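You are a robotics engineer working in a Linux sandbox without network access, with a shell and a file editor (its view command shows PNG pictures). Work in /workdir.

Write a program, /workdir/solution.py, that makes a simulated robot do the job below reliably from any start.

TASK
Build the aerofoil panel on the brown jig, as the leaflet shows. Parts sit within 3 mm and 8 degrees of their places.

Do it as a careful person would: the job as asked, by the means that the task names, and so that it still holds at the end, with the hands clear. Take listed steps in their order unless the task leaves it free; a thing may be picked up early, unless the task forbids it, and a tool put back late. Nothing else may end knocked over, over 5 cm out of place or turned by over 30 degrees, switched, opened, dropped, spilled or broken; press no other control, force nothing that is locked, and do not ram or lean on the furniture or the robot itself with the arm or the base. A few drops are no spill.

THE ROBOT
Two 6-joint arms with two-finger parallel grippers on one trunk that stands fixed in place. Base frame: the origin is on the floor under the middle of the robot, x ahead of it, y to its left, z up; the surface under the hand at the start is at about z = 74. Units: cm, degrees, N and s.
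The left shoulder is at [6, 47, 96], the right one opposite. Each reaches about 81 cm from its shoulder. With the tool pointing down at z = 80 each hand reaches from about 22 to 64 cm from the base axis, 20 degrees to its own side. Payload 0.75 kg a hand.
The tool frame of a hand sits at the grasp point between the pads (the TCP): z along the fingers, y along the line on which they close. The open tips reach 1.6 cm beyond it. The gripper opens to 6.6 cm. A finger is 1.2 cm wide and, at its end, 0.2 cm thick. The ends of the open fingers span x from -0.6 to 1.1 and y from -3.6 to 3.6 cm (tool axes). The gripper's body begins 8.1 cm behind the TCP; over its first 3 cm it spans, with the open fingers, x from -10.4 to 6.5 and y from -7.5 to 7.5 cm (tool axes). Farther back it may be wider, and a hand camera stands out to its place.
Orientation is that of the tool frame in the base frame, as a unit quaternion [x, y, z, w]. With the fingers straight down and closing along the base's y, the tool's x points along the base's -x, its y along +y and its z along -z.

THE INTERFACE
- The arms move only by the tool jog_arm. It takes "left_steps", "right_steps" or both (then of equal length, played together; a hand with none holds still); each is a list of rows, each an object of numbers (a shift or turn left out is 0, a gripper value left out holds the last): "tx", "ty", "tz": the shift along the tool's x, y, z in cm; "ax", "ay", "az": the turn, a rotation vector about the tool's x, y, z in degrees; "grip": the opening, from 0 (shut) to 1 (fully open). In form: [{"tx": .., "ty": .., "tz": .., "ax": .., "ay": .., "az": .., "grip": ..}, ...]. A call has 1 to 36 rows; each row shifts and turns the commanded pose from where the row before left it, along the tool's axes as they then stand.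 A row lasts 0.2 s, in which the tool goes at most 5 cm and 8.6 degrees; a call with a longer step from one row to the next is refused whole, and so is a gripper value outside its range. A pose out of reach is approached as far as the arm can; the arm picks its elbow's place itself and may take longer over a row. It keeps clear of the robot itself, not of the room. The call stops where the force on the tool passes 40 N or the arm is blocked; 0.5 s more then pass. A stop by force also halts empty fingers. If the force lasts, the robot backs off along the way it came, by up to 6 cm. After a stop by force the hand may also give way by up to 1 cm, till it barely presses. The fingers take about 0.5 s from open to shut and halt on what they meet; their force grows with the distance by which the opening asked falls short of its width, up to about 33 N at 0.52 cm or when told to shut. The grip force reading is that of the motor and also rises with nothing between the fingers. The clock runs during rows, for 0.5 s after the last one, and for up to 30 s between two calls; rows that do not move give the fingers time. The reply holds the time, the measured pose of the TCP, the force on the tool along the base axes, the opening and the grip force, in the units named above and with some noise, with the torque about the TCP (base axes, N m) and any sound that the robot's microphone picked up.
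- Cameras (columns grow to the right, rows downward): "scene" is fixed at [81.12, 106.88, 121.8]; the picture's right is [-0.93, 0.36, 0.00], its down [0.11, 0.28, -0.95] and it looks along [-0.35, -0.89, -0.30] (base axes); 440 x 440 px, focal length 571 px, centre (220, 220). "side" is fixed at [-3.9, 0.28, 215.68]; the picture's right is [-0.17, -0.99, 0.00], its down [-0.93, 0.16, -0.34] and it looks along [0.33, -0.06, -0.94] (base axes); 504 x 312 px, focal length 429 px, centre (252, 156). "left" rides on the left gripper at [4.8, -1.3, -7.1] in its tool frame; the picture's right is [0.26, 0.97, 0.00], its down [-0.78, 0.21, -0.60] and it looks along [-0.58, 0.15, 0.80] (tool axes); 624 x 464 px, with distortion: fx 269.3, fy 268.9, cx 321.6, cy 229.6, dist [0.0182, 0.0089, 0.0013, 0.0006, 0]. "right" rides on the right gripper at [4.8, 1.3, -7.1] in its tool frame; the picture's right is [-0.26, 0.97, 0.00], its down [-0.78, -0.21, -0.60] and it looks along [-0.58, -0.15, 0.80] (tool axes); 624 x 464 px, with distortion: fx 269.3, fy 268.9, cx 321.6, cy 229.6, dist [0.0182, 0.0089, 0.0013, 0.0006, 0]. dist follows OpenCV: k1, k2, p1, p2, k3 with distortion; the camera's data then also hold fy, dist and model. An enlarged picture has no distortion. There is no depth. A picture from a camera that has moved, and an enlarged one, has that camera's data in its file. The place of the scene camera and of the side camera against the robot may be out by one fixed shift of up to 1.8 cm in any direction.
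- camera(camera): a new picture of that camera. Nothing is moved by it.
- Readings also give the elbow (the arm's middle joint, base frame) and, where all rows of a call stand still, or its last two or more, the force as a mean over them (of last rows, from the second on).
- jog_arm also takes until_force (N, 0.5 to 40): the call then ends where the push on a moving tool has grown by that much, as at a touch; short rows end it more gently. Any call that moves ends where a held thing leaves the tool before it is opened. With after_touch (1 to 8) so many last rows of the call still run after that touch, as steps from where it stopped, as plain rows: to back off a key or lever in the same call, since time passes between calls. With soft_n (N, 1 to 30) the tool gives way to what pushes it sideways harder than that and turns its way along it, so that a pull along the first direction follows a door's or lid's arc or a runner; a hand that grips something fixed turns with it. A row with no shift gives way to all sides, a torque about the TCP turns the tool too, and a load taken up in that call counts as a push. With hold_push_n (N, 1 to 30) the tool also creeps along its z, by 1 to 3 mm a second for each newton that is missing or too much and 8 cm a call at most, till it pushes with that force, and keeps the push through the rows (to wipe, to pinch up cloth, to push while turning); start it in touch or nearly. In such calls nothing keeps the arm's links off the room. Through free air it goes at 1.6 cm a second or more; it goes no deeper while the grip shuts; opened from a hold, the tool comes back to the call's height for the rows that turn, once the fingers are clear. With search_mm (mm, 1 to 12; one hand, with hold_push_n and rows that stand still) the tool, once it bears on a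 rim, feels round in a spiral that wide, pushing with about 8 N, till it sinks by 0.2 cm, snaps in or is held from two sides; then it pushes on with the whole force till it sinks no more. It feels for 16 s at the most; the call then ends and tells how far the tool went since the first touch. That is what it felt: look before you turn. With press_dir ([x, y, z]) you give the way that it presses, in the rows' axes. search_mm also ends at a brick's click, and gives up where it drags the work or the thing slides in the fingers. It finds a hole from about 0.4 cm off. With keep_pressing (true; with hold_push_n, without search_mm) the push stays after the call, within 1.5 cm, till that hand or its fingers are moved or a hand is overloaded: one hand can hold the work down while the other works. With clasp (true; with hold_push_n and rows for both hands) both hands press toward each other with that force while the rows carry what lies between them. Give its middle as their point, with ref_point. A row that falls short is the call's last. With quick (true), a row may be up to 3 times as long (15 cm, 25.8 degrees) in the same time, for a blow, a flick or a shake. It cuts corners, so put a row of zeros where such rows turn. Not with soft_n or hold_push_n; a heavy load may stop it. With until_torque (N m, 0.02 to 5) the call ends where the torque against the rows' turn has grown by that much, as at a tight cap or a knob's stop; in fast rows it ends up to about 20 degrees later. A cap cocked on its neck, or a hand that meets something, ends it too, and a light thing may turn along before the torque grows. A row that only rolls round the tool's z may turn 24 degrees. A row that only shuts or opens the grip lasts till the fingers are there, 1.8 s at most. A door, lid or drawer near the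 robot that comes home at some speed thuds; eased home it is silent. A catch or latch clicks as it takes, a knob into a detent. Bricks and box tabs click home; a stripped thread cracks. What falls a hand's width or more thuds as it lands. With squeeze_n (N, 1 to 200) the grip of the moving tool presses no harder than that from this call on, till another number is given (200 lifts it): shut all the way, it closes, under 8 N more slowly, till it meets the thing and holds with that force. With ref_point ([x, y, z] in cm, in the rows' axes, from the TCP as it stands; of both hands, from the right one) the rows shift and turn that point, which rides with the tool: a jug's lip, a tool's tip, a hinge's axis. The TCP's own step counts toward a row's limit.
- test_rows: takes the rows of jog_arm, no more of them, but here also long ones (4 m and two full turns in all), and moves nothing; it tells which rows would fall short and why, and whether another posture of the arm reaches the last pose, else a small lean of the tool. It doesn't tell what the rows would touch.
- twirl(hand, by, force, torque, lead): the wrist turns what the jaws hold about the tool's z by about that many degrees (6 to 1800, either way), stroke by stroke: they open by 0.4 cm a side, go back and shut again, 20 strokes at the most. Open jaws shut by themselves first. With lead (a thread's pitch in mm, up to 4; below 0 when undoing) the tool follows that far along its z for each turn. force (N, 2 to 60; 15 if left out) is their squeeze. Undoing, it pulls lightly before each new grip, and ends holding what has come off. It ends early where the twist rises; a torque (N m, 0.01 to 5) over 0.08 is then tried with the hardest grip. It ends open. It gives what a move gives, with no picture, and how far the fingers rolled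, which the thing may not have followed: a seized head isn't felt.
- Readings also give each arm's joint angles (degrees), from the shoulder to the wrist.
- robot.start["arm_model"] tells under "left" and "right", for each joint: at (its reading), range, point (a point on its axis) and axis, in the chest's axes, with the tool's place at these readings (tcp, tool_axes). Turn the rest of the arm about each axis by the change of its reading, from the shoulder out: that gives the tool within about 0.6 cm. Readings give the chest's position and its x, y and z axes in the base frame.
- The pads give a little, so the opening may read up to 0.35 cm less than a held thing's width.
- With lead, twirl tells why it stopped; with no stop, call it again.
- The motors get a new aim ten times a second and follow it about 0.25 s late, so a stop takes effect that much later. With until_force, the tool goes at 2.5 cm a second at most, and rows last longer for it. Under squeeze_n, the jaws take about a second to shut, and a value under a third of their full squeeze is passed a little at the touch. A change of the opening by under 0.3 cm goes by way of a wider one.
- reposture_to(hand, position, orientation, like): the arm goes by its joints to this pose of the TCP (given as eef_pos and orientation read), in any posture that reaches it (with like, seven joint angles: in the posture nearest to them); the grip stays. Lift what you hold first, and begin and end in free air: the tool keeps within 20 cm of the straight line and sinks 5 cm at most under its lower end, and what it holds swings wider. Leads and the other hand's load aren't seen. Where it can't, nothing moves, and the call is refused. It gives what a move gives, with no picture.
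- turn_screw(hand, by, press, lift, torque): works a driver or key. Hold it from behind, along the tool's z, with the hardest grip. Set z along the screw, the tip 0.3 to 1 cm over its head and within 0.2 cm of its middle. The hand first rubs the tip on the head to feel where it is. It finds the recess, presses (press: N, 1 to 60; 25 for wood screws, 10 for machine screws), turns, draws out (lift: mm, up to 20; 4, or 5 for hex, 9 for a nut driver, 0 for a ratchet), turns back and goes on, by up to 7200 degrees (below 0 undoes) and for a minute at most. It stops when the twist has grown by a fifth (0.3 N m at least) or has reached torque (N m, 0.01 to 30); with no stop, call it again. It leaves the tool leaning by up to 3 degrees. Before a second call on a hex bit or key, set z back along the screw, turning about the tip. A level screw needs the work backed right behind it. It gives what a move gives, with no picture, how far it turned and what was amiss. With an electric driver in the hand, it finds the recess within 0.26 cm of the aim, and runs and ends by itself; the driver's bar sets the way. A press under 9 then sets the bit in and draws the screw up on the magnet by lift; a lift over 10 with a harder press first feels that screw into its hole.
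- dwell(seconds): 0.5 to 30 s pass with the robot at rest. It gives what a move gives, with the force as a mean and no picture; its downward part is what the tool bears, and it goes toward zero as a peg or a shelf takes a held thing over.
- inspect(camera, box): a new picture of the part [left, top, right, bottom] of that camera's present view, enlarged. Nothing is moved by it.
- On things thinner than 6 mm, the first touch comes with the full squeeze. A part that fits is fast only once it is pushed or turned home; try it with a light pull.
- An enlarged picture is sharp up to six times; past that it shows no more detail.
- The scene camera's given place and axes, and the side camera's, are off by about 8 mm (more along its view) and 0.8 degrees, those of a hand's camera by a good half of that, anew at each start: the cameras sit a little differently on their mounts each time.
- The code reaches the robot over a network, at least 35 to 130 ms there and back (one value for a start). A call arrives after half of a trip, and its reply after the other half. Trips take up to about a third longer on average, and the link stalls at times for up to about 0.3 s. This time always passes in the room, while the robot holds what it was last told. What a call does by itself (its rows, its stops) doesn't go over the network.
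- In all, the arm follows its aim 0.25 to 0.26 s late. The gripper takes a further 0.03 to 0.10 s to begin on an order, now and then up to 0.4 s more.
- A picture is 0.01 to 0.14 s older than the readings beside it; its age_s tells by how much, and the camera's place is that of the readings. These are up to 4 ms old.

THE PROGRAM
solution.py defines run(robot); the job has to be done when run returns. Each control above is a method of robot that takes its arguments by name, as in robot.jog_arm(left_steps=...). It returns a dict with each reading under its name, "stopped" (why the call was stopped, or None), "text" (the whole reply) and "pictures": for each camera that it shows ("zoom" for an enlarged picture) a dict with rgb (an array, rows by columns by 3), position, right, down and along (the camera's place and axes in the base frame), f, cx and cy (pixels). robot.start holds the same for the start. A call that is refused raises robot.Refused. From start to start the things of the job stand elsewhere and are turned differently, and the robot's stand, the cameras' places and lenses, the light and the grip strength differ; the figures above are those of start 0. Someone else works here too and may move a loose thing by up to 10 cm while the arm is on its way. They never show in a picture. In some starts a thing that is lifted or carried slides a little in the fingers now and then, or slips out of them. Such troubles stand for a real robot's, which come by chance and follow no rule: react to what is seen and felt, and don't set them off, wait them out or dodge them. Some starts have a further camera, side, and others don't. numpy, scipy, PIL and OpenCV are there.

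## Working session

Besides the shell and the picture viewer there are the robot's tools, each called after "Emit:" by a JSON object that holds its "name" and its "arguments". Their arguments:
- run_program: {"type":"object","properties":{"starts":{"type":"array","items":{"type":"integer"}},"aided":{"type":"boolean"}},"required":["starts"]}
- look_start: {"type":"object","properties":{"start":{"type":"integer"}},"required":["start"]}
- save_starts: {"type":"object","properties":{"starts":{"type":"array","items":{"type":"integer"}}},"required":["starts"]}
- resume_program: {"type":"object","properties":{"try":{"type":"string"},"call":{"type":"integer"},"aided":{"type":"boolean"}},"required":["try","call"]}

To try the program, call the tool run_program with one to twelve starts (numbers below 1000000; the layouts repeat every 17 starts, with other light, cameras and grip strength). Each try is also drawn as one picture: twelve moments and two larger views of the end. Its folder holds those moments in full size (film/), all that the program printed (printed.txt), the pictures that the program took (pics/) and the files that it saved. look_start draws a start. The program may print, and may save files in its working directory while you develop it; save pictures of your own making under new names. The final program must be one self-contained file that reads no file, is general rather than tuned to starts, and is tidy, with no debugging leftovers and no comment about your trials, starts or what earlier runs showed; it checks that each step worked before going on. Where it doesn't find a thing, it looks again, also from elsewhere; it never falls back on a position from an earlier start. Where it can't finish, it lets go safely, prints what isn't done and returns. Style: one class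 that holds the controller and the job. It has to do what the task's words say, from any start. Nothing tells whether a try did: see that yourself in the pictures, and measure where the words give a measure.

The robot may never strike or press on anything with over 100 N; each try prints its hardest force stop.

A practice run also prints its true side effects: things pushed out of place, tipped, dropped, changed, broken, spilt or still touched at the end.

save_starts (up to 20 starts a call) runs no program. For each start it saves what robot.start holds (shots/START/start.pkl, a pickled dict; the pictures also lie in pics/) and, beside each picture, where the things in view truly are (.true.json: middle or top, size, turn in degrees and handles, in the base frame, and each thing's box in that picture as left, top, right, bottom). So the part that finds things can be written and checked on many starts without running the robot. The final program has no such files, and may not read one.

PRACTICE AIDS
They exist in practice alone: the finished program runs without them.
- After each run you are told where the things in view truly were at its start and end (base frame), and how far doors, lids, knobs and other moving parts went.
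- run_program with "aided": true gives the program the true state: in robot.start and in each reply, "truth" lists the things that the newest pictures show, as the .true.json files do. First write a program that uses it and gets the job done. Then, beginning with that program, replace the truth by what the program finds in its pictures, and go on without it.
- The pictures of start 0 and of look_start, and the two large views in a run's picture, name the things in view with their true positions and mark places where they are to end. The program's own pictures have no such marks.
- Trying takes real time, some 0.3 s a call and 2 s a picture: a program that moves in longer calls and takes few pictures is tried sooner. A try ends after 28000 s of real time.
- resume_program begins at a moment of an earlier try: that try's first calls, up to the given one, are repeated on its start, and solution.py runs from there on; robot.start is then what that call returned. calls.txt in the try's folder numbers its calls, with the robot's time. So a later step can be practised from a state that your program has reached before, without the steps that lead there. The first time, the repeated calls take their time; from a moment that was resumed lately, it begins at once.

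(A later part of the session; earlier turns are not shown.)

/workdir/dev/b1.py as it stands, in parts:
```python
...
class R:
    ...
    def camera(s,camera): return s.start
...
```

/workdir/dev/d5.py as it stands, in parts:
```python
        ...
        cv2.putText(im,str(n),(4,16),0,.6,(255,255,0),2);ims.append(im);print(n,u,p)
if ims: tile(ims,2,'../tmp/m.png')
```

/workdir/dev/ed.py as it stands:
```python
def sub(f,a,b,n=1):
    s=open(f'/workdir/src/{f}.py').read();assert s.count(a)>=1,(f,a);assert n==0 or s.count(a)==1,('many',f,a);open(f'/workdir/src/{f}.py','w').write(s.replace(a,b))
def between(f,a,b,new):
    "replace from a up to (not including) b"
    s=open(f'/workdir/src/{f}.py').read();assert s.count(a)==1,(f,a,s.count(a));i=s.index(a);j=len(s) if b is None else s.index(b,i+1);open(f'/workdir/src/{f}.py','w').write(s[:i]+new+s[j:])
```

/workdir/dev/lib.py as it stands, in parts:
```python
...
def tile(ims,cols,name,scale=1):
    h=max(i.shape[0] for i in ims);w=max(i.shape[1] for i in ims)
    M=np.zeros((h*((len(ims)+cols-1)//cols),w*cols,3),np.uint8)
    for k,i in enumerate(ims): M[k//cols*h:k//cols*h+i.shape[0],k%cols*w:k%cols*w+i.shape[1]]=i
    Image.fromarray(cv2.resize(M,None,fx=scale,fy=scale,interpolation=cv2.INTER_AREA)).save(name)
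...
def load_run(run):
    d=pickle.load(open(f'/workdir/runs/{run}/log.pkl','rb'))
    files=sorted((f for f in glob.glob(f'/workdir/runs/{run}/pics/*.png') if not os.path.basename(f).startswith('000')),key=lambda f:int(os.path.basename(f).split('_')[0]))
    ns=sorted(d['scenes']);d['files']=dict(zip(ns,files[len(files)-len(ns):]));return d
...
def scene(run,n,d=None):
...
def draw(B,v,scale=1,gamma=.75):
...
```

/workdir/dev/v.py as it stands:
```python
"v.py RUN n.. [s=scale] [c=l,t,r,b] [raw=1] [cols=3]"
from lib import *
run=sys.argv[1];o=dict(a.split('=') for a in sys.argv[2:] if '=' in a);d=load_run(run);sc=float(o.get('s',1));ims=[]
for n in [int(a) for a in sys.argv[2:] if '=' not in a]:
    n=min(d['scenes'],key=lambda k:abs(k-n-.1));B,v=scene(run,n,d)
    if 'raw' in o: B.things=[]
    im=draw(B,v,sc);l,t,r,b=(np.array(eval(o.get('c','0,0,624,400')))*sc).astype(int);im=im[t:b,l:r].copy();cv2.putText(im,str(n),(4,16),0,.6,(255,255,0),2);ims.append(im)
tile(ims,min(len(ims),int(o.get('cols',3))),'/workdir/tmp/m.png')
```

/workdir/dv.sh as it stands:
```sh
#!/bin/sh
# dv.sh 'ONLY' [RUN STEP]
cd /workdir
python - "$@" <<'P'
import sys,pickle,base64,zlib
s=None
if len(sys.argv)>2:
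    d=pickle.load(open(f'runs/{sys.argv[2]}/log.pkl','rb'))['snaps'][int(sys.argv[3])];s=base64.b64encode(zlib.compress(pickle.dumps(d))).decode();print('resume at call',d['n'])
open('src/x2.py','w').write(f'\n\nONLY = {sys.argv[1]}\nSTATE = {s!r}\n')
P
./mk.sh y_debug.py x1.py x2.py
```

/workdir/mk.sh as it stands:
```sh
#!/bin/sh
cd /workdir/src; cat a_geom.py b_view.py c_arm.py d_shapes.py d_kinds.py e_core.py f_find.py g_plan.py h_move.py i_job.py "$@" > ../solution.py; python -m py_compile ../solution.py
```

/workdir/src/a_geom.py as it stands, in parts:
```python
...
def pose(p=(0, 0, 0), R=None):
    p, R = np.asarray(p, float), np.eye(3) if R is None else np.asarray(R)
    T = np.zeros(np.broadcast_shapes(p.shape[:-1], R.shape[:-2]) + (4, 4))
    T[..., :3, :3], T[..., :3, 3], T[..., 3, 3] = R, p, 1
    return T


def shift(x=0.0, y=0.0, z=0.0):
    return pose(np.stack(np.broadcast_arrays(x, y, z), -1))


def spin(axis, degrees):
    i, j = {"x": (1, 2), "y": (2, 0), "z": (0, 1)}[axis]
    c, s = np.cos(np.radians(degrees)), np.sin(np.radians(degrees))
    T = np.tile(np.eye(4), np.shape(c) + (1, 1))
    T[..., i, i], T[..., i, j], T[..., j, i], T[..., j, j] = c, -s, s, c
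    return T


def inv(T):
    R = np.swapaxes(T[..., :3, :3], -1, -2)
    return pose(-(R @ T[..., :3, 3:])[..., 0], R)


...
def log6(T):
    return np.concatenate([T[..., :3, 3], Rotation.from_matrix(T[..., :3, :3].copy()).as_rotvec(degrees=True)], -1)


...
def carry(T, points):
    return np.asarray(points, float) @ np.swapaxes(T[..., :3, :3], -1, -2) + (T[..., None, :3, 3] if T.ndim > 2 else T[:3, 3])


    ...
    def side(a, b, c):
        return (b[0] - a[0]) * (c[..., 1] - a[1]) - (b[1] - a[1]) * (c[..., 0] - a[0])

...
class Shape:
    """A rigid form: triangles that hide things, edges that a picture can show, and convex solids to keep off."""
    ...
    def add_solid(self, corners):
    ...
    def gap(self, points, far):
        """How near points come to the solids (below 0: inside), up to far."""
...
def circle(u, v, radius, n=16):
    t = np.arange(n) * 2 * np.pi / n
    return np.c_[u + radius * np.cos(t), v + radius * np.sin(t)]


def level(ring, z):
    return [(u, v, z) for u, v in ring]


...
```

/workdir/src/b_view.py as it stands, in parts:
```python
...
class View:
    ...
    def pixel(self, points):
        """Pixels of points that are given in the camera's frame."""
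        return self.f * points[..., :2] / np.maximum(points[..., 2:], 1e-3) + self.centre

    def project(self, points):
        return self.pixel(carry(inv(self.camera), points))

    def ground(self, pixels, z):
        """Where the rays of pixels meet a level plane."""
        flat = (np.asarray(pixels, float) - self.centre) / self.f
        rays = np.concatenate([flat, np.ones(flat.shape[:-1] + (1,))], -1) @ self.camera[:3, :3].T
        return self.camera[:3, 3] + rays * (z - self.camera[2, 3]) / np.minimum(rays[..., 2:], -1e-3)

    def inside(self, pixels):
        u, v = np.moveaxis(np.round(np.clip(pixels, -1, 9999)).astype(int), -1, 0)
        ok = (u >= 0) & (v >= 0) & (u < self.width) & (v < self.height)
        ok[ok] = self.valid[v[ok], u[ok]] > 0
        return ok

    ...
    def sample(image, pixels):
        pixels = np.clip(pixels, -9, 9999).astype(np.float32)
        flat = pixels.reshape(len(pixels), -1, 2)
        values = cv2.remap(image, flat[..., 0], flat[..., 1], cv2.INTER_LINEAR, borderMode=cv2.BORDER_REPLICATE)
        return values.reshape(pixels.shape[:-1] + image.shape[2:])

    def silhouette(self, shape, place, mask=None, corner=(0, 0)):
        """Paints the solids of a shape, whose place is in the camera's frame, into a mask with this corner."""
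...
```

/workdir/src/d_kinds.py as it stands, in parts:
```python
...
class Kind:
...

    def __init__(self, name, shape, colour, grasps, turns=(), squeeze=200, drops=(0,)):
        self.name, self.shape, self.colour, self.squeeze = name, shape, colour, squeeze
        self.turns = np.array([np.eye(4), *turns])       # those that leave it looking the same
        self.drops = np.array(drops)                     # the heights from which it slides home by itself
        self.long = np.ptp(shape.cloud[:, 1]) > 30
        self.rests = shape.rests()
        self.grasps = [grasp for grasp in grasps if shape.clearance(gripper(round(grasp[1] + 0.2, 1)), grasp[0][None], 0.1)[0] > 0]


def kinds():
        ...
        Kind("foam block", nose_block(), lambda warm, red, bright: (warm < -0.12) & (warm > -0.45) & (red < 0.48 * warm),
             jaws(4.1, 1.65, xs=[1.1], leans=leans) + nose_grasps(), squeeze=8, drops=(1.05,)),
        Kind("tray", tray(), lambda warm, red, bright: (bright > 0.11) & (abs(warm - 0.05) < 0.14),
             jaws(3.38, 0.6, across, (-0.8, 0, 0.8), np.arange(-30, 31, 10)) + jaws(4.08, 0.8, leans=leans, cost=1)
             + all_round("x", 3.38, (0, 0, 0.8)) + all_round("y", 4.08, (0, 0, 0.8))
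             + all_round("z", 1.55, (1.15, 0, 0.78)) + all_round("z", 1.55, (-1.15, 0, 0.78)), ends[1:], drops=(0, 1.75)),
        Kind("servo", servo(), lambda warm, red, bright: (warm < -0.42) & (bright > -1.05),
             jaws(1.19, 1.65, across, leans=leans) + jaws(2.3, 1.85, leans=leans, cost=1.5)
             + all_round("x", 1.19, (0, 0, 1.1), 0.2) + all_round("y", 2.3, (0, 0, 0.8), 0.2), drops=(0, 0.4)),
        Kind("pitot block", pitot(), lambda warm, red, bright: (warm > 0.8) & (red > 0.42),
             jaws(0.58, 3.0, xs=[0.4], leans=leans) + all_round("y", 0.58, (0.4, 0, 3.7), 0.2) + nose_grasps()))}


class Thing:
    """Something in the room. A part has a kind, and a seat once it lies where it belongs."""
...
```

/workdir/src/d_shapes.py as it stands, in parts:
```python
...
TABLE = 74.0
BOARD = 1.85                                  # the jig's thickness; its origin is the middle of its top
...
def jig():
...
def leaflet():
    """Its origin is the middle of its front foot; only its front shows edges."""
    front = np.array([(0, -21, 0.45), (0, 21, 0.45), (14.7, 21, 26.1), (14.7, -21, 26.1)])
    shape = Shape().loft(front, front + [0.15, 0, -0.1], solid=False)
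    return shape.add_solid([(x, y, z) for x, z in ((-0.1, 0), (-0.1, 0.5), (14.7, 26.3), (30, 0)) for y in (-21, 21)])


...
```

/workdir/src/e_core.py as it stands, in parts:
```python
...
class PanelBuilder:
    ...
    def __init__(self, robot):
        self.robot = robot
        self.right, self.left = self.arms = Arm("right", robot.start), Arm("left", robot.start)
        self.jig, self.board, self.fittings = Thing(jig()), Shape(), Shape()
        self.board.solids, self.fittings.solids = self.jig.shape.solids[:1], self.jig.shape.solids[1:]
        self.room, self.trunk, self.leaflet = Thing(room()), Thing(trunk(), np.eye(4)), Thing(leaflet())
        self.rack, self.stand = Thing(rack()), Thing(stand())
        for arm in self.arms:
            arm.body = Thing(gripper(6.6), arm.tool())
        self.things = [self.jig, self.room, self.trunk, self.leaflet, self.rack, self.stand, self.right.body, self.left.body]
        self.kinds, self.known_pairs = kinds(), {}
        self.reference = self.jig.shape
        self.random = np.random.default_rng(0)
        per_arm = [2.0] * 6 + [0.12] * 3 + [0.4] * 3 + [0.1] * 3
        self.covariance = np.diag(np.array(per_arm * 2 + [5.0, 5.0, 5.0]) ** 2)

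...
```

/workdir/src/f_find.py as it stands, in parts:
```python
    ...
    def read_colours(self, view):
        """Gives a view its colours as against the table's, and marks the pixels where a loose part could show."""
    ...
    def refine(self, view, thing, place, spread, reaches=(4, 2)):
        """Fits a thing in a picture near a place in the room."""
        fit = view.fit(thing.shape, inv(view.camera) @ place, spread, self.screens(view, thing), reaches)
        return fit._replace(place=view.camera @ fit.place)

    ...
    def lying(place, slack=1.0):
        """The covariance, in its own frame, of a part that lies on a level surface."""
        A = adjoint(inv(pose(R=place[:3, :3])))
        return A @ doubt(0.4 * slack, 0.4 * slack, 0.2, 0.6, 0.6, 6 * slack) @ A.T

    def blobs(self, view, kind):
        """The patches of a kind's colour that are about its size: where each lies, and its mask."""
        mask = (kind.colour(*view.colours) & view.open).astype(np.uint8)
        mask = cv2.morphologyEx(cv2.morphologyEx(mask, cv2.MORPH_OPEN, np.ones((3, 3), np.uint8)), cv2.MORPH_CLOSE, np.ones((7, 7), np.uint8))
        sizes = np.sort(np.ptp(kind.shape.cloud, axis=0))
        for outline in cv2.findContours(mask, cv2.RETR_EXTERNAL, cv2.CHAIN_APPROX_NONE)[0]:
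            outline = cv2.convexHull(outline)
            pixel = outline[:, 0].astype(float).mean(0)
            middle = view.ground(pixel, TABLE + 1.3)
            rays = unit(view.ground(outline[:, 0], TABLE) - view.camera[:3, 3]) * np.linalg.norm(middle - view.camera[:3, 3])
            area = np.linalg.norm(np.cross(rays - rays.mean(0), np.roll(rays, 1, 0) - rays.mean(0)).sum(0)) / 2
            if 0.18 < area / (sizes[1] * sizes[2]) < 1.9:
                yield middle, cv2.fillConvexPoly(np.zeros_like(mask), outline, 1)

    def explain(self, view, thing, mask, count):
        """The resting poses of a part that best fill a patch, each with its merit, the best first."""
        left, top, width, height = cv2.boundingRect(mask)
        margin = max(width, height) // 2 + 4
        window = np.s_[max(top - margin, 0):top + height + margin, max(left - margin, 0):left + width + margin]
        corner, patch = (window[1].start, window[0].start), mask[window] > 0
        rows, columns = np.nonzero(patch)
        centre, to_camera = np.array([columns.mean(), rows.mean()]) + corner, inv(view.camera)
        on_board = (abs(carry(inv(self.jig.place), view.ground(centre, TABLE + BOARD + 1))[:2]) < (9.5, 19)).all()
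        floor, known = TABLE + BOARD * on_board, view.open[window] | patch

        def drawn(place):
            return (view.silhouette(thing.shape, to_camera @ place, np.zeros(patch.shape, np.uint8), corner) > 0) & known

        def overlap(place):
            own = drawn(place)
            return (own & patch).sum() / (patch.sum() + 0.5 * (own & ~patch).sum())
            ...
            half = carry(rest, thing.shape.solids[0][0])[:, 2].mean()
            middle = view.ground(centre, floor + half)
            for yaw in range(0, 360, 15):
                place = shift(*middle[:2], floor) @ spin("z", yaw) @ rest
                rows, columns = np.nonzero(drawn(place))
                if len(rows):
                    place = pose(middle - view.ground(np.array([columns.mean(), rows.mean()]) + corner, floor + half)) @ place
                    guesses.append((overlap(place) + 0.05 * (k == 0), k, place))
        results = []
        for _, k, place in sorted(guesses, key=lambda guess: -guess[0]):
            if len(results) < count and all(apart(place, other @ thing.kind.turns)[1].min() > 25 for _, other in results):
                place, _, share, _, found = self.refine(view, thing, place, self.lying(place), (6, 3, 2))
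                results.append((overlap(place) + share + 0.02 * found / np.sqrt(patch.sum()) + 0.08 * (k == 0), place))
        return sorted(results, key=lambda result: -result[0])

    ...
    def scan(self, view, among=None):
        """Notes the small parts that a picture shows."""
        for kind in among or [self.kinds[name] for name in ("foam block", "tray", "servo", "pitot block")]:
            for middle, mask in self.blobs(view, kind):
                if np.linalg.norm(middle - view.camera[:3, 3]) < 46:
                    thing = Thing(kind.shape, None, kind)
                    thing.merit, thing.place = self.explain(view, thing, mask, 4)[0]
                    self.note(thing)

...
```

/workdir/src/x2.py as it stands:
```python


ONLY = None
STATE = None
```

```bash
cd /workdir; awk '$1>=395' runs/024_start0/trace.txt | grep -v "grip . 6.6" | cut -c1-190 | awk '$1<430 || $1>548' 
```

```text
 397   track l ok [.87 .72] [-.02 .02 -.11][1.3 .4 -.2] @ [-.02 16.22 -.11][1.3 .4 -.2]
 397   misfit [.03 -.05]
 397  === 9 foam block -13.8
 397  PICK right tip[1.1 .0 1.8] z[.3 .0 -1.0] cam[1.0 .0 .3]
 400   again 2.08 [.00 .03 .01 .08 -.15 -.32]
 401   steady 0 [-.03 -.07 .24] [-.1 .5 -.1]
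 404   steady 2 [.07 .04 .01] [.0 -.2 .1]
 405   grip r 0 -> 4.05 8.8
 407   track r ok [.99 .94] [.07 -.00 -.12][.2 -.1 .2] @ [14.15 -40.43 2.84][.6 1.1 24.7]
 407  INSERT right 
 411   track r ok [.97 .94] [.07 -.00 -.12][.3 .1 .1] @ [-6.16 -13.84 3.78][-.1 .2 .6]
 412   steady 1 [-.07 -.12 -.13] [-.4 .1 -.1]
 413   track r ok [.96 .94] [.07 .00 -.13][.2 .2 .2] @ [-6.05 -13.95 3.37][-.4 .1 -.1]
 416   steady 3 [-.02 -.08 -.04] [-.2 .0 -.1]
 423   lower [.01 .05 2.04 s-0.1] [-.02 -.01 1.73 s0.0] [.03 -.03 1.22 s-0.0] [.05 .03 .97 s0.1] [-.03 -.03 .41 s-0.1] [-.02 -.00 .06 s-0.0] [-.02 .15 -.04 s0.1]
 424   track r ok [.97 .92] [.08 .00 -.14][.3 .0 .1] @ [-6.05 -13.64 .88][.4 .2 .2]
 424   misfit [.16 -.16]
 425   grip r 4.6 -> 4.64 0.1
 428   track r ok [.97 .95] [.06 -.03 .04][.2 -.0 -.1] @ [-5.94 -13.83 .04][.2 -.0 -.1]
 428   misfit [.07 .04]
 428  === 10 foam block -9.2
 428  PICK right tip[1.1 .0 1.6] z[.0 .0 -1.0] cam[1.0 .0 .0]
 549   track r ok [.98 .90] [-.02 .05 .04][.2 .2 -.2] @ [-6.02 9.25 .04][.2 .2 -.2]
 549   misfit [.05 .04]
 549  === 14 foam block 13.8
 549  PICK right tip[-.0 -.2 .7] z[-.0 -.5 -.9] cam[-.0 -.9 .5]
 551   again 2.09 [-.05 .02 -.00 .16 .01 .35]
 553   steady 1 [.11 .10 .09] [.1 -.1 .3]
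 555   steady 1 [-.09 -.05 -.07] [-.1 .2 -.3]
 556   grip r 0 -> 4.44 6.0
 558   track r ok [.99 .92] [.03 -.02 -.01][-.3 .0 -.1] @ [9.21 -48.49 3.08][.0 .4 -16.9]
 558  PUT_DOWN right 
 561   track r ok [.96 .91] [.03 -.02 -.03][-.3 -.2 -.2] @ [-20.06 24.51 2.30][-.1 -.2 179.9]
 566   lower [.06 -.19 .66 s-0.1] [.17 .13 .44 s0.1] [.18 .25 .32 s0.3] [.18 .14 .16 s0.5]
 567   grip r 5.9 -> 5.85 0.0
 568  PICK left tip[1.1 .0 1.8] z[.3 .0 -1.0] cam[1.0 .0 .3]
 571   again 1.98 [-.35 -.05 .34 .13 -.09 -.62]
 572   steady 0 [.12 .18 .20] [-.2 -.2 .6]
 574   steady 1 [-.00 -.11 .01] [-.0 .0 .0]
 575   grip l 0 -> 4.05 8.1
 577   track l ok [.92 .85] [-.11 -.00 -.16][.2 -.2 .2] @ [-20.17 23.98 3.35][-.6 .4 179.4]
 577  INSERT left 
 580   track l ok [.81 .72] [.11 .00 -.09][.0 -5.5 -.1] @ [-5.95 13.74 4.05][-.3 5.4 -.2]
 582   steady 2 [.05 -.01 -.27] [.0 -.0 .1]
 583   track l ok [.83 .74] [.11 .00 -.10][-.0 -5.4 -.1] @ [-5.94 13.78 3.24][-.0 -.1 .1]
 583   steady 0 [.05 -.02 -.01] [-.0 -.1 .1]
 590   lower [.12 .01 2.21 s-0.0] [-.03 .07 1.76 s-0.0] [.03 -.05 1.29 s-0.1] [.10 .04 1.00 s-0.0] [-.02 .07 .51 s-0.1] [-.05 -.12 .21 s-0.0] [-.05 -.05 -.00 s0.1]
 591   track l ok [.99 .92] [-.11 -.00 -.17][.1 -.3 .2] @ [-6.08 13.77 .77][.1 -5.2 -.0]
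 591   misfit [.21 -.12]
 592   grip l 4.6 -> 4.64 0.1
 595   track l ok [.99 .96] [.02 -.01 .03][.3 -.1 -.2] @ [-5.98 13.79 .03][.3 -.1 -.2]
 595   misfit [.03 .04]
 595  === 15 tray 0.0
 595  PICK right tip[-.0 .0 .7] z[.0 .2 -1.0] cam[-.0 1.0 .2]
 598   again 2.01 [.18 .29 .14 .00 .01 3.66]
 599   steady 0 [.15 .08 .12] [-.3 .3 .1]
 601   steady 1 [-.03 -.09 .01] [.2 -.0 -.1]
 602   grip r 0 -> 3.28 33.5
 604   track r ok [.81 .61] [.00 -.00 -.13][-.1 -.4 -.1] @ [-3.32 -26.78 3.19][-.6 -.2 93.4]
 604  INSERT right 
 607   track r ok [.84 .62] [-.01 .00 -.15][.0 .5 .1] @ [-.02 .14 3.98][.8 .0 -.3]
 608   steady 1 [.04 .05 -.01] [-.0 -.2 -.4]
 609   track r ok [.88 .65] [.00 .00 -.16][.0 .2 .1] @ [-.15 .02 3.42][-.3 -.2 -.4]
 612   steady 3 [-.02 -.07 -.38] [.1 -.0 .1]
 614   lower [.15 .02 3.00 s0.3] [.17 .11 2.95 s0.6]
 615   track r ok [.87 .68] [.00 .00 -.16][-.0 -.0 .0] @ [-.02 .14 2.78][.1 -.6 .0]
 615   misfit [.22 2.80]
 616   rub 0.3 [-.21 -.13 -.36]
 624   lower [-.14 .11 1.99 s-0.0] [.02 -.03 1.77 s0.2] [.03 -.11 1.26 s0.0] [-.01 .13 1.06 s0.2] [-.06 .00 .60 s0.2] [-.04 -.00 .25 s0.2] [-.04 .03 .16 s0.4] [-.02 .05 .12 s0.6]
 625   track r ok [.90 .67] [-.02 -.01 -.14][.1 .8 .2] @ [-.26 -.05 -.08][.8 .3 -.1]
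 625   misfit [.08 -.05]
 626   grip r 3.9 -> 3.87 0.0
 629   track r ok [.85 .68] [-.04 -.03 -.11][.5 .3 .1] @ [-.24 -.03 -.11][.5 .3 .1]
 629   misfit [.05 -.09]
 629  === 16 servo 0.0
 649  note servo 1.65 [9.93 -11.48 .68][-6.5 158.1 38.8] True
 649  RECOVER Failed('there is no way to bring a servo to its place')
 649  RECOVER Failed('there is no way to bring a servo to its place')
 649  RECOVER Failed('there is no way to bring a servo to its place')
 649  RECOVER Failed('there is no way to bring a servo to its place')
 649  RECOVER Failed('there is no way to bring a servo to its place')
 649  RECOVER Failed('there is no way to bring a servo to its place')
 649  RECOVER Failed('there is no way to bring a servo to its place')
 649  RECOVER Failed('there is no way to bring a servo to its place')
```

View /workdir/runs/024_start0/film.png

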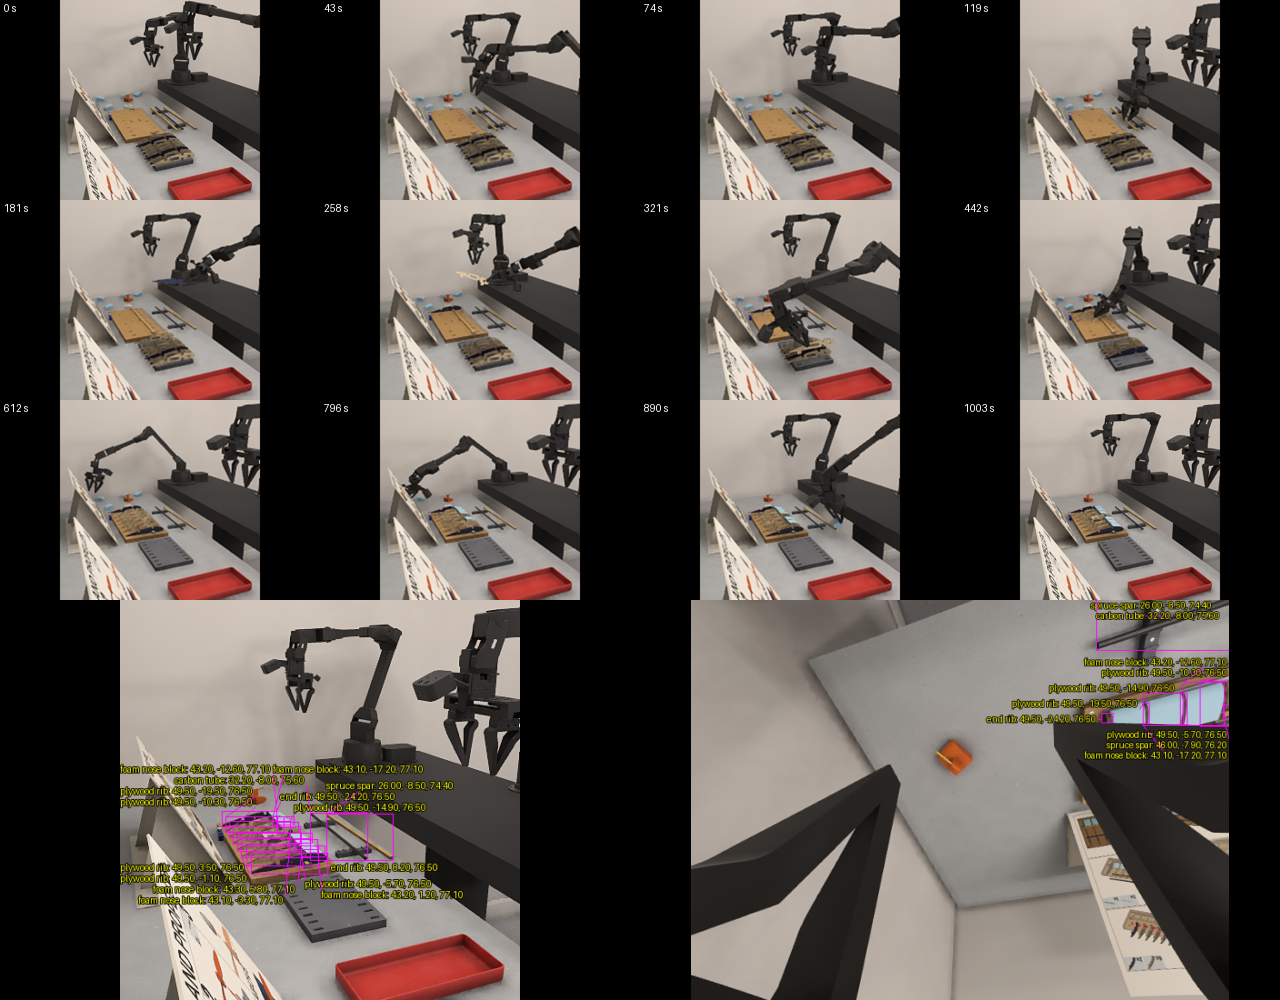

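```bash
cd /workdir/dev; awk '$1<60' ../runs/024_start0/trace.txt | cut -c1-150; python - <<'P'
from lib import *
d=load_run('024_start0');ims=[]
for n in sorted(d['scenes']):
    if 30<n<60 or n>628:
        B,v=scene('024_start0',n,d)
        c=carry(inv(v.camera)@B.jig.place,(11.5,-11.5,-.8));p=v.pixel(c)
        if c[2]>0 and v.inside(p[None])[0] and v.free[int(p[1]),int(p[0])]:
            x,y=p.astype(int);im=draw(B,v,4);im=np.pad(im,((200,200),(200,200),(0,0)))[y*4:y*4+400,x*4:x*4+400].copy();cv2.putText(im,f'{n} {np.linalg.norm(c):.0f}',(4,16),0,.6,(255,255,0),2);ims.append(im)
tile(ims[:8],4,'../tmp/m.png');print(log6(inv(B.jig.place)@B.leaflet.place))
P
```

```text
  48  note foam block 1.94 [14.59 -40.66 -1.84][-.1 .1 25.3] True
  48  note foam block 2.07 [7.90 -28.40 -1.89][1.0 -.6 -170.4] True
  50  note foam block 1.80 [21.80 -33.44 -1.83][.4 -.0 -115.5] True
  50  note foam block 1.75 [9.45 -48.53 -1.85][-.3 .0 -15.0] True
  52  note foam block 1.90 [9.12 -48.40 -1.81][-.0 .0 -15.8] True
  54  note foam block 1.99 [21.89 -33.46 -1.84][.2 .0 -116.1] True
  54  note foam block 2.02 [14.65 -40.64 -1.80][-.0 -.0 25.2] True
  54  note foam block 2.03 [9.16 -48.44 -1.84][.0 .1 -16.1] True
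  54  note foam block 1.76 [-6.58 -49.06 -1.85][-.1 -.2 -178.2] True
  54  note foam block 1.96 [-15.88 -49.59 -1.81][.0 -.0 -147.4] True
  54  note tray 1.75 [-3.27 -26.37 -1.85][.1 -.1 93.4] True
  54  note pitot block 2.04 [-6.96 -39.96 -1.80][-.9 -.2 30.6] True
  56  note foam block 2.04 [-6.57 -49.09 -1.85][-.2 -.1 -178.5] True
  56  note foam block 2.04 [-15.90 -49.64 -1.82][.1 -.1 -147.4] True
  58  note tray 1.90 [-3.11 -26.62 -1.97][.0 .0 89.7] True
  58  note spruce spar 1.96 [-23.33 -.57 -1.35][-.1 6.4 2.5] True
  58  note spruce spar 1.81 [-14.07 -.05 -.19][-.1 -23.0 .0] True
  58  note carbon tube 1.76 [-17.14 -.01 -.23][-.1 .0 .0] True
  58  === 0 spruce spar 0.0
  58  PICK right tip[-.0 -4.6 -.3] z[.0 .0 -1.0] cam[-.0 1.0 .0]
[12.45 -0.53 -1.85  0.    0.   -0.09]
```

View /workdir/tmp/m.png

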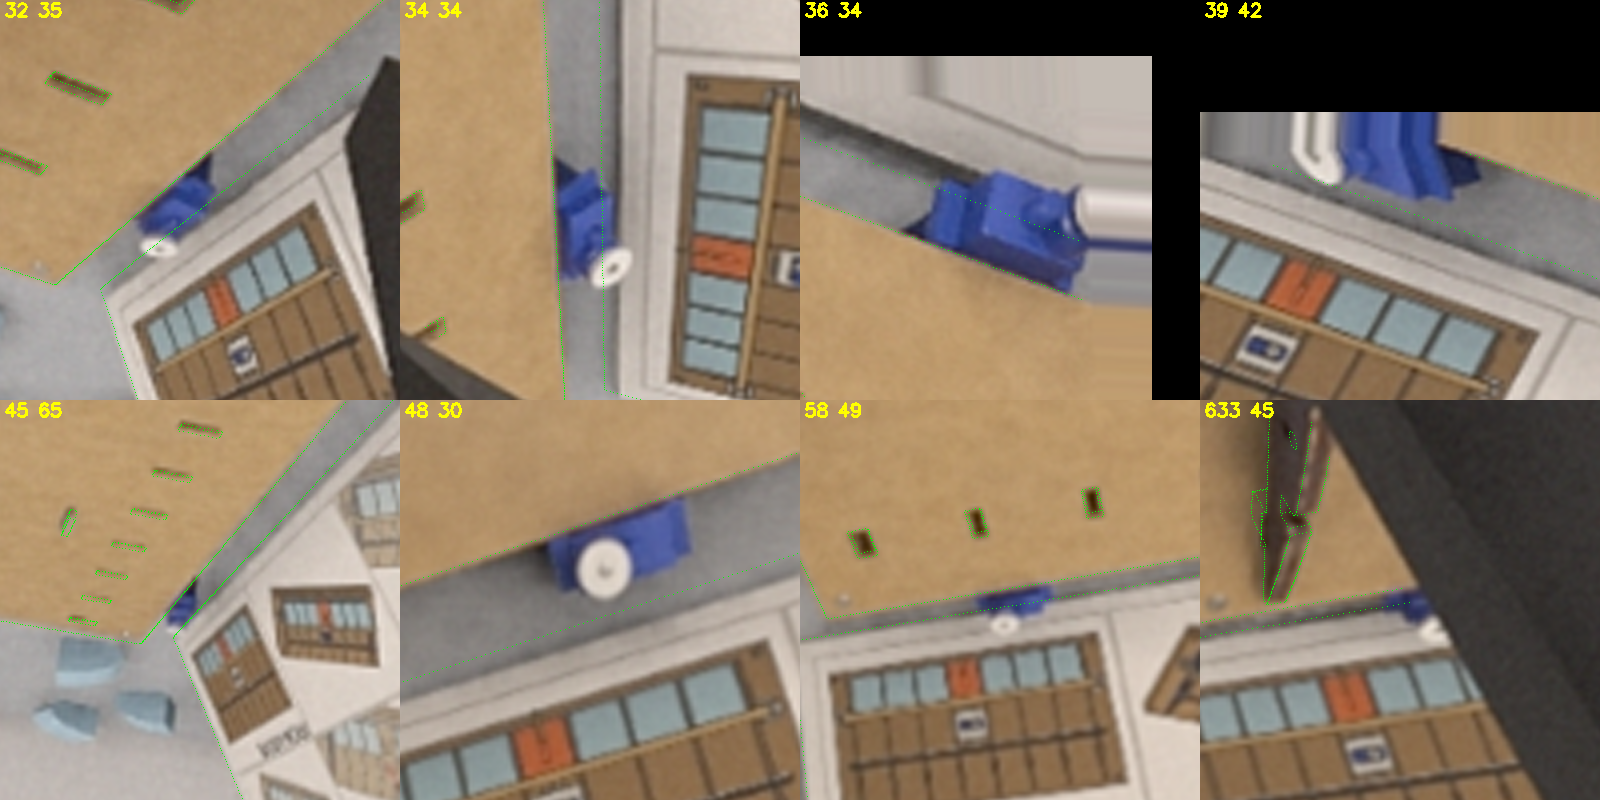

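```bash
cd /workdir/dev; python - <<'P'
from ed import *
between('f_find','        on_board = (abs(','        results = []','''        def drawn(place, floor):
            known = patch | view.open[window] & ~(view.board[window] & (floor == TABLE))
            return (view.silhouette(thing.shape, to_camera @ place, np.zeros(patch.shape, np.uint8), corner) > 0) & known

        def overlap(place, floor):
            own = drawn(place, floor)
            return (own & patch).sum() / (patch.sum() + 0.5 * (own & ~patch).sum())

        def lies_there(place, floor):
            gaps = self.board.gap(carry(inv(self.jig.place) @ shift(z=-0.8 * (floor > TABLE)) @ place, thing.shape.cloud), 1)
            return gaps.min() > -0.5 if floor == TABLE else (gaps < 0).sum() > 0.1 * len(gaps)

        guesses = []
        for floor in (TABLE, TABLE + BOARD):
            edge = (abs(carry(inv(self.jig.place), view.ground(centre, floor + 1))[:2]) - (9.5, 19)).max()
            for k, rest in enumerate(thing.kind.rests if (edge > -2 if floor == TABLE else edge < 0.5) else []):
                half = carry(rest, thing.shape.solids[0][0])[:, 2].mean()
                middle = view.ground(centre, floor + half)
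                for yaw in range(0, 360, 15):
                    place = shift(*middle[:2], floor) @ spin("z", yaw) @ rest
                    rows, columns = np.nonzero(drawn(place, floor))
                    if len(rows):
                        place = pose(middle - view.ground(np.array([columns.mean(), rows.mean()]) + corner, floor + half)) @ place
                        if edge > 4 or lies_there(place, floor):
                            guesses.append((overlap(place, floor) + 0.05 * (k == 0), k, floor, place))
''')
sub('f_find','for _, k, place in sorted','for _, k, floor, place in sorted')
sub('f_find','results.append((overlap(place) + share','results.append((overlap(place, floor) + share')
sub('f_find','return sorted(results, key=lambda result: -result[0])','return max(results, key=lambda result: result[0], default=(0, None))')
sub('f_find','''    def explain(self, view, thing, mask, count):
        """The resting poses of a part that best fill a patch, each with its merit, the best first."""''','''    def explain(self, view, thing, mask):
        """The merit of the resting pose of a part that best fills a patch, and that pose."""''')
sub('f_find','len(results) < count','len(results) < 6')
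sub('f_find','self.explain(view, thing, mask, 4)[0]','self.explain(view, thing, mask)',0)
P
cat > s1.py <<'P'
from lib import *
run=sys.argv[1];d=load_run(run);kind=sys.argv[2]
for n in sorted(d['scenes']):
    if not eval(sys.argv[3]): continue
    B,v=scene(run,n,d);B.things=[t for t in B.things if not t.kind or t.seat or t.kind.name!=kind];B.read_colours(v);k=B.kinds[kind]
    for m,mask in B.blobs(v,k):
        t0=time.time();me,T=B.explain(v,Thing(k.shape,None,k),mask)
        print(n,f'{np.linalg.norm(m-v.camera[:3,3]):.0f} {me:.2f}',carry(inv(B.jig.place),m),None if T is None else log6(inv(B.jig.place)@T),f'{time.time()-t0:.1f}')
P
python s1.py 024_start0 servo '20<n<60 or n>628'
```

```text
Traceback (most recent call last):
  File "/workdir/dev/s1.py", line 7, in <module>
    t0=time.time();me,T=B.explain(v,Thing(k.shape,None,k),mask)
                        ~~~~~~~~~^^^^^^^^^^^^^^^^^^^^^^^^^^^^^^
  File "<string>", line 1255, in explain
  File "<string>", line 1241, in lies_there
  File "<string>", line 225, in gap
  File "<string>", line 219, in within
ValueError: zero-size array to reduction operation minimum which has no identity
```

```bash
cd /workdir/dev; python - <<'P'
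from ed import *
sub('e_core','''Thing(jig()), Shape(), Shape()
        self.board.solids, self.fittings.solids = self.jig.shape.solids[:1], self.jig.shape.solids[1:]''','''Thing(jig()), Shape(), Shape()
        self.board.add_solid(self.jig.shape.solids[0][0])
        self.fittings.solids = self.jig.shape.solids[1:]''')
P
python s1.py 024_start0 servo '20<n<60 or n>628'; python v.py 024_start0 48 39 s=1.2
```

```text
48 30 1.44 [ 10.4  -10.15  -0.55] [ 10.44 -10.07  -1.81   0.06   0.01 118.32] 0.2
649 25 1.65 [ 10.45 -10.44  -0.55] [  9.88 -10.29   0.71 150.6   -7.32  22.45] 0.2
```

View /workdir/tmp/m.png

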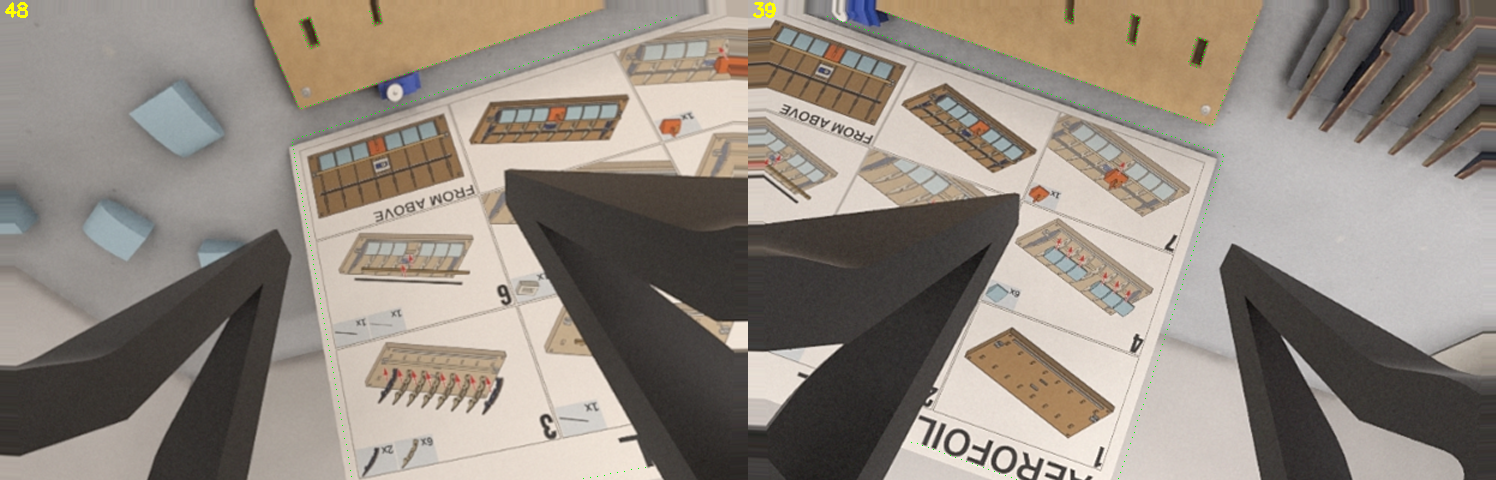

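```bash
cd /workdir/dev; python - <<'P'
from ed import *
sub('f_find','''            return (own & patch).sum() / (patch.sum() + 0.5 * (own & ~patch).sum())
''','''            return (own & patch).sum() / (patch.sum() + 0.5 * (own & ~patch).sum()) + whiteness(place)

        def whiteness(place):
            if thing.kind.white is None:
                return 0
            return 0.4 * np.clip(4 * view.sample(view.colours[2], view.project(carry(place, thing.kind.white))) + 0.4, 0, 1).mean() - 0.1
''')
sub('d_kinds','turns=(), squeeze=200, drops=(0,)):','turns=(), squeeze=200, drops=(0,), white=None):')
sub('d_kinds','''        self.long = ''','''        self.white = white                               # points on a white piece of it
        self.long = ''')
sub('d_kinds','''0.2), drops=(0, 0.4)),''','''0.2), drops=(0, 0.4),
             white=level(circle(0, 0.56, 0.35, 8), 2.95)),''')
P
python s1.py 024_start0 servo '20<n<60 or n>628'; python - <<'P'
from lib import *
import glob
ims=[]
for st in range(17):
    f=sorted(glob.glob(f'/workdir/shots/{st}/pics/*side.png'))
    print(st,len(f),end='; ')
P
sed -n 1,30p d3.py
```

```text
48 30 1.46 [ 10.4  -10.15  -0.55] [  9.88  -9.81   0.76 152.06  16.63  28.28] 0.2
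649 25 2.13 [ 10.45 -10.44  -0.55] [  10.19  -10.89   -1.84    0.1    -0.04 -179.93] 0.2
0 1; 1 1; 2 1; 3 1; 4 1; 5 1; 6 1; 7 1; 8 1; 9 1; 10 1; 11 1; 12 1; 13 1; 14 1; 15 1; 16 1; from lib import *
ims=[]
for st in map(int,sys.argv[1:]):
    V=load_shots(f'015_start{st}');B=builder(st,V['a0'].info['jig']);J=B.jig.place
    t=time.time()
    B.stand.place=J@shift(-17.3,0,-.65)
    for k in 'a0 b0 b1 b2 a5 b3'.split(): B.read_colours(V[k])
    B.find_leaflet([V['a0'],V['b0']]);print(st,'leaflet',log6(inv(J)@B.leaflet.place)[[0,1,5]],round(time.time()-t,1),end=' ');t=time.time()
    ok=B.find_rack([V['b1'],V['b2']]);print('rack',ok,ok and log6(inv(J)@B.rack.place),np.array(B.dbg[0]),B.dbg[1],round(time.time()-t,1));t=time.time()
    tr=[x for x in truth(st) if 'spar' in x['name'] or 'tube' in x['name']]
    for n in('spruce spar','carbon tube'):
        for th in B.find_bars([V['a5'],V['b3']],B.kinds[n]):
            B.things.append(th);x=min(tr,key=lambda x:np.linalg.norm(x['centre']-th.place[:3,3]))
            print('    ',n,round(th.merit,2),log6(inv(J)@th.place),th.place[:3,3]-x['centre'],x['yaw'],round(time.time()-t,1))
    for k in 'a0 b2 a5'.split():
        v=V[k];ims.append(overlay(v,[(t.shape,inv(v.camera)@t.place) for t in B.things[2:]])[:300])
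tile(ims[:15],3,'../tmp/m.png')
```

```bash
cd /workdir/dev; python - <<'P'
from lib import *
B,v=scene('024_start0',48);B.things=B.things[:8];B.read_colours(v);k=B.kinds['servo']
(m,mask),=B.blobs(v,k)
T=B.jig.place@shift(10.19,-10.89,-1.85)@spin('z',180);t=Thing(k.shape,T,k);B.things.append(t)
print(B.refine(v,t,T,B.lying(T),(6,3,2))[2:], len(k.rests))
x,y=v.project(m).astype(int);w=np.s_[y-25:y+25,x-25:x+25]
a=draw(B,v,8)[(y-25)*8:(y+25)*8,(x-25)*8:(x+25)*8]
b=np.dstack([mask[w]*255,v.open[w]*100,v.board[w]*200]).astype(np.uint8)
c=np.clip(np.dstack([c[w] for c in v.colours])*128+128,0,255).astype(np.uint8)
tile([a]+[cv2.resize(i,None,fx=8,fy=8,interpolation=0) for i in (b,c)],3,'../tmp/m.png')
for p in [(0,0),(8,0),(-3,3)]: print([round(float(c[y+p[1],x+p[0]]),2) for c in v.colours])
P
```

```text
(np.float64(0.8514851485148515), np.float64(0.7425162140545701), 86) 10
[-0.93, -0.24, -0.4]
[-0.91, -0.21, -0.51]
[-0.86, -0.19, -0.44]
```

View /workdir/tmp/m.png

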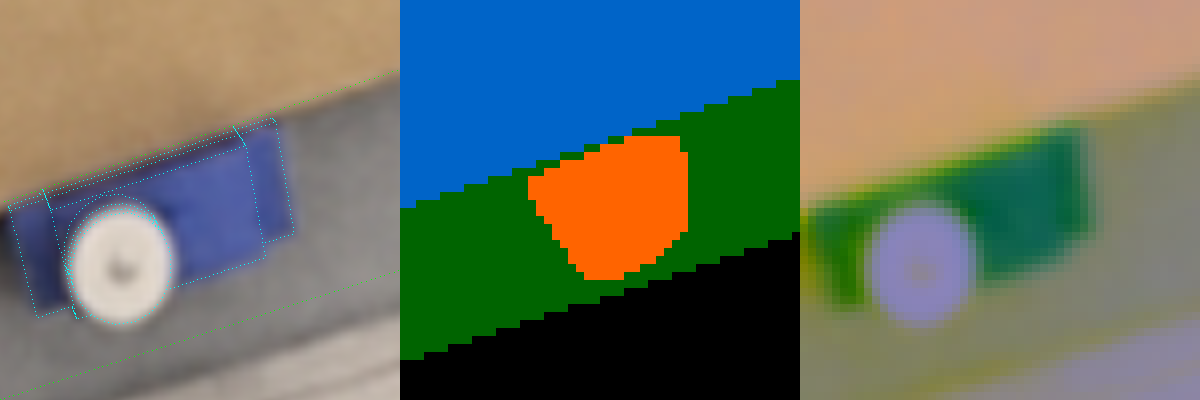

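```bash
cd /workdir/dev; python - <<'P'
from ed import *
sub('f_find','''        mask = cv2.morphologyEx(cv2.morphologyEx(mask, cv2.MORPH_OPEN, np.ones((3, 3), np.uint8)), cv2.MORPH_CLOSE, np.ones((7, 7), np.uint8))
''','''        mask = cv2.morphologyEx(mask, cv2.MORPH_OPEN, np.ones((3, 3), np.uint8))
        if kind.white is not None:
            near = cv2.distanceTransform(1 - mask, cv2.DIST_L2, 3) < 1.7 * view.f / (view.camera[2, 3] - TABLE)
            mask[near & view.open & ((view.colours[2] > 0.22) | (view.colours[0] < -0.35))] = 1
        mask = cv2.morphologyEx(mask, cv2.MORPH_CLOSE, np.ones((7, 7), np.uint8))
''')
P
python s1.py 024_start0 servo '20<n<60 or n>628'; cd ..; ./dv.sh None 024_start0 16
```

```text
22 47 2.18 [ 10.42 -11.25  -0.55] [ 10.43 -11.01  -1.9   -0.12  -0.04 163.15] 0.2
24 51 1.37 [ 17.57 -27.37  -0.55] [ 16.57 -27.79  -0.79 -56.75  59.1  -77.84] 0.1
26 31 1.53 [ 9.03 -8.26 -0.55] [  8.24  -7.17   0.03  -0.09   0.02 -89.04] 0.2
48 30 2.27 [ 10.46 -10.75  -0.55] [  10.17  -10.88   -1.83    0.     -0.02 -179.91] 0.2
649 25 2.20 [ 10.56 -10.65  -0.55] [ 10.19 -10.89  -1.85   0.     0.13 179.24] 0.2
resume at call 629
```

Emit:
{"name": "resume_program", "arguments": {"try": "024_start0", "call": 629}}

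```text
start 0: the program ran to its end; ended at 1216 s after 165 calls; force stops 0; side effects: none; picture: runs/025_start0/film.png
truly, at the start (base frame, cm): plywood rib middle [48.0, 34.1, 76.3], turned -90.0 degrees; plywood rib middle [48.0, 31.5, 76.3], turned -90.0 degrees; end rib middle [48.0, 28.9, 76.3], turned -90.0 degrees; plywood rib middle [48.0, 26.3, 76.3], turned -90.0 degrees; plywood rib middle [48.0, 23.7, 76.3], turned -90.0 degrees; plywood rib middle [48.0, 21.1, 76.3], turned -90.0 degrees; end rib middle [48.0, 18.5, 76.3], turned -90.0 degrees; plywood rib middle [48.0, 15.9, 76.3], turned -90.0 degrees; spruce spar middle [26.0, -8.5, 74.4], turned -88.0 degrees; spruce spar middle [35.1, -8.0, 75.6], turned -90.0 degrees; carbon tube middle [32.2, -8.0, 75.6], turned -90.0 degrees; foam nose block middle [58.3, -56.4, 75.3], turned -106.0 degrees; foam nose block middle [71.0, -41.4, 75.3], turned 154.0 degrees; foam nose block middle [33.4, -57.6, 75.3], turned 123.0 degrees; foam nose block middle [57.2, -36.3, 75.3], turned 99.0 degrees; foam nose block middle [42.7, -57.1, 75.3], turned 92.0 degrees
truly, at the end (base frame, cm): plywood rib middle [49.5, -14.9, 76.5], turned -90.0 degrees; plywood rib middle [49.5, -10.3, 76.5], turned -90.0 degrees; end rib middle [49.5, 8.2, 76.5], turned -90.0 degrees; plywood rib middle [49.5, 3.5, 76.5], turned -90.0 degrees; plywood rib middle [49.5, -1.1, 76.5], turned -90.0 degrees; plywood rib middle [49.5, -5.7, 76.5], turned -90.0 degrees; end rib middle [49.5, -24.2, 76.5], turned -90.0 degrees; plywood rib middle [49.5, -19.5, 76.5], turned -90.0 degrees; spruce spar middle [46.1, -7.9, 78.0], turned 90.0 degrees; spruce spar middle [46.0, -7.9, 76.2], turned 90.0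 degrees; carbon tube middle [52.2, -7.9, 77.1], turned 90.0 degrees; foam nose block middle [43.3, 5.8, 77.1], turned -90.0 degrees; foam nose block middle [43.2, 1.3, 77.1], turned -90.0 degrees; foam nose block middle [43.1, -3.3, 77.1], turned -90.0 degrees; foam nose block middle [43.1, -17.2, 77.1], turned -90.0 degrees; foam nose block middle [43.2, -12.7, 77.1], turned -90.0 degrees
jig [49.8 -7.9]  16:64 17:34 18:34 19:32 cpu 17
```

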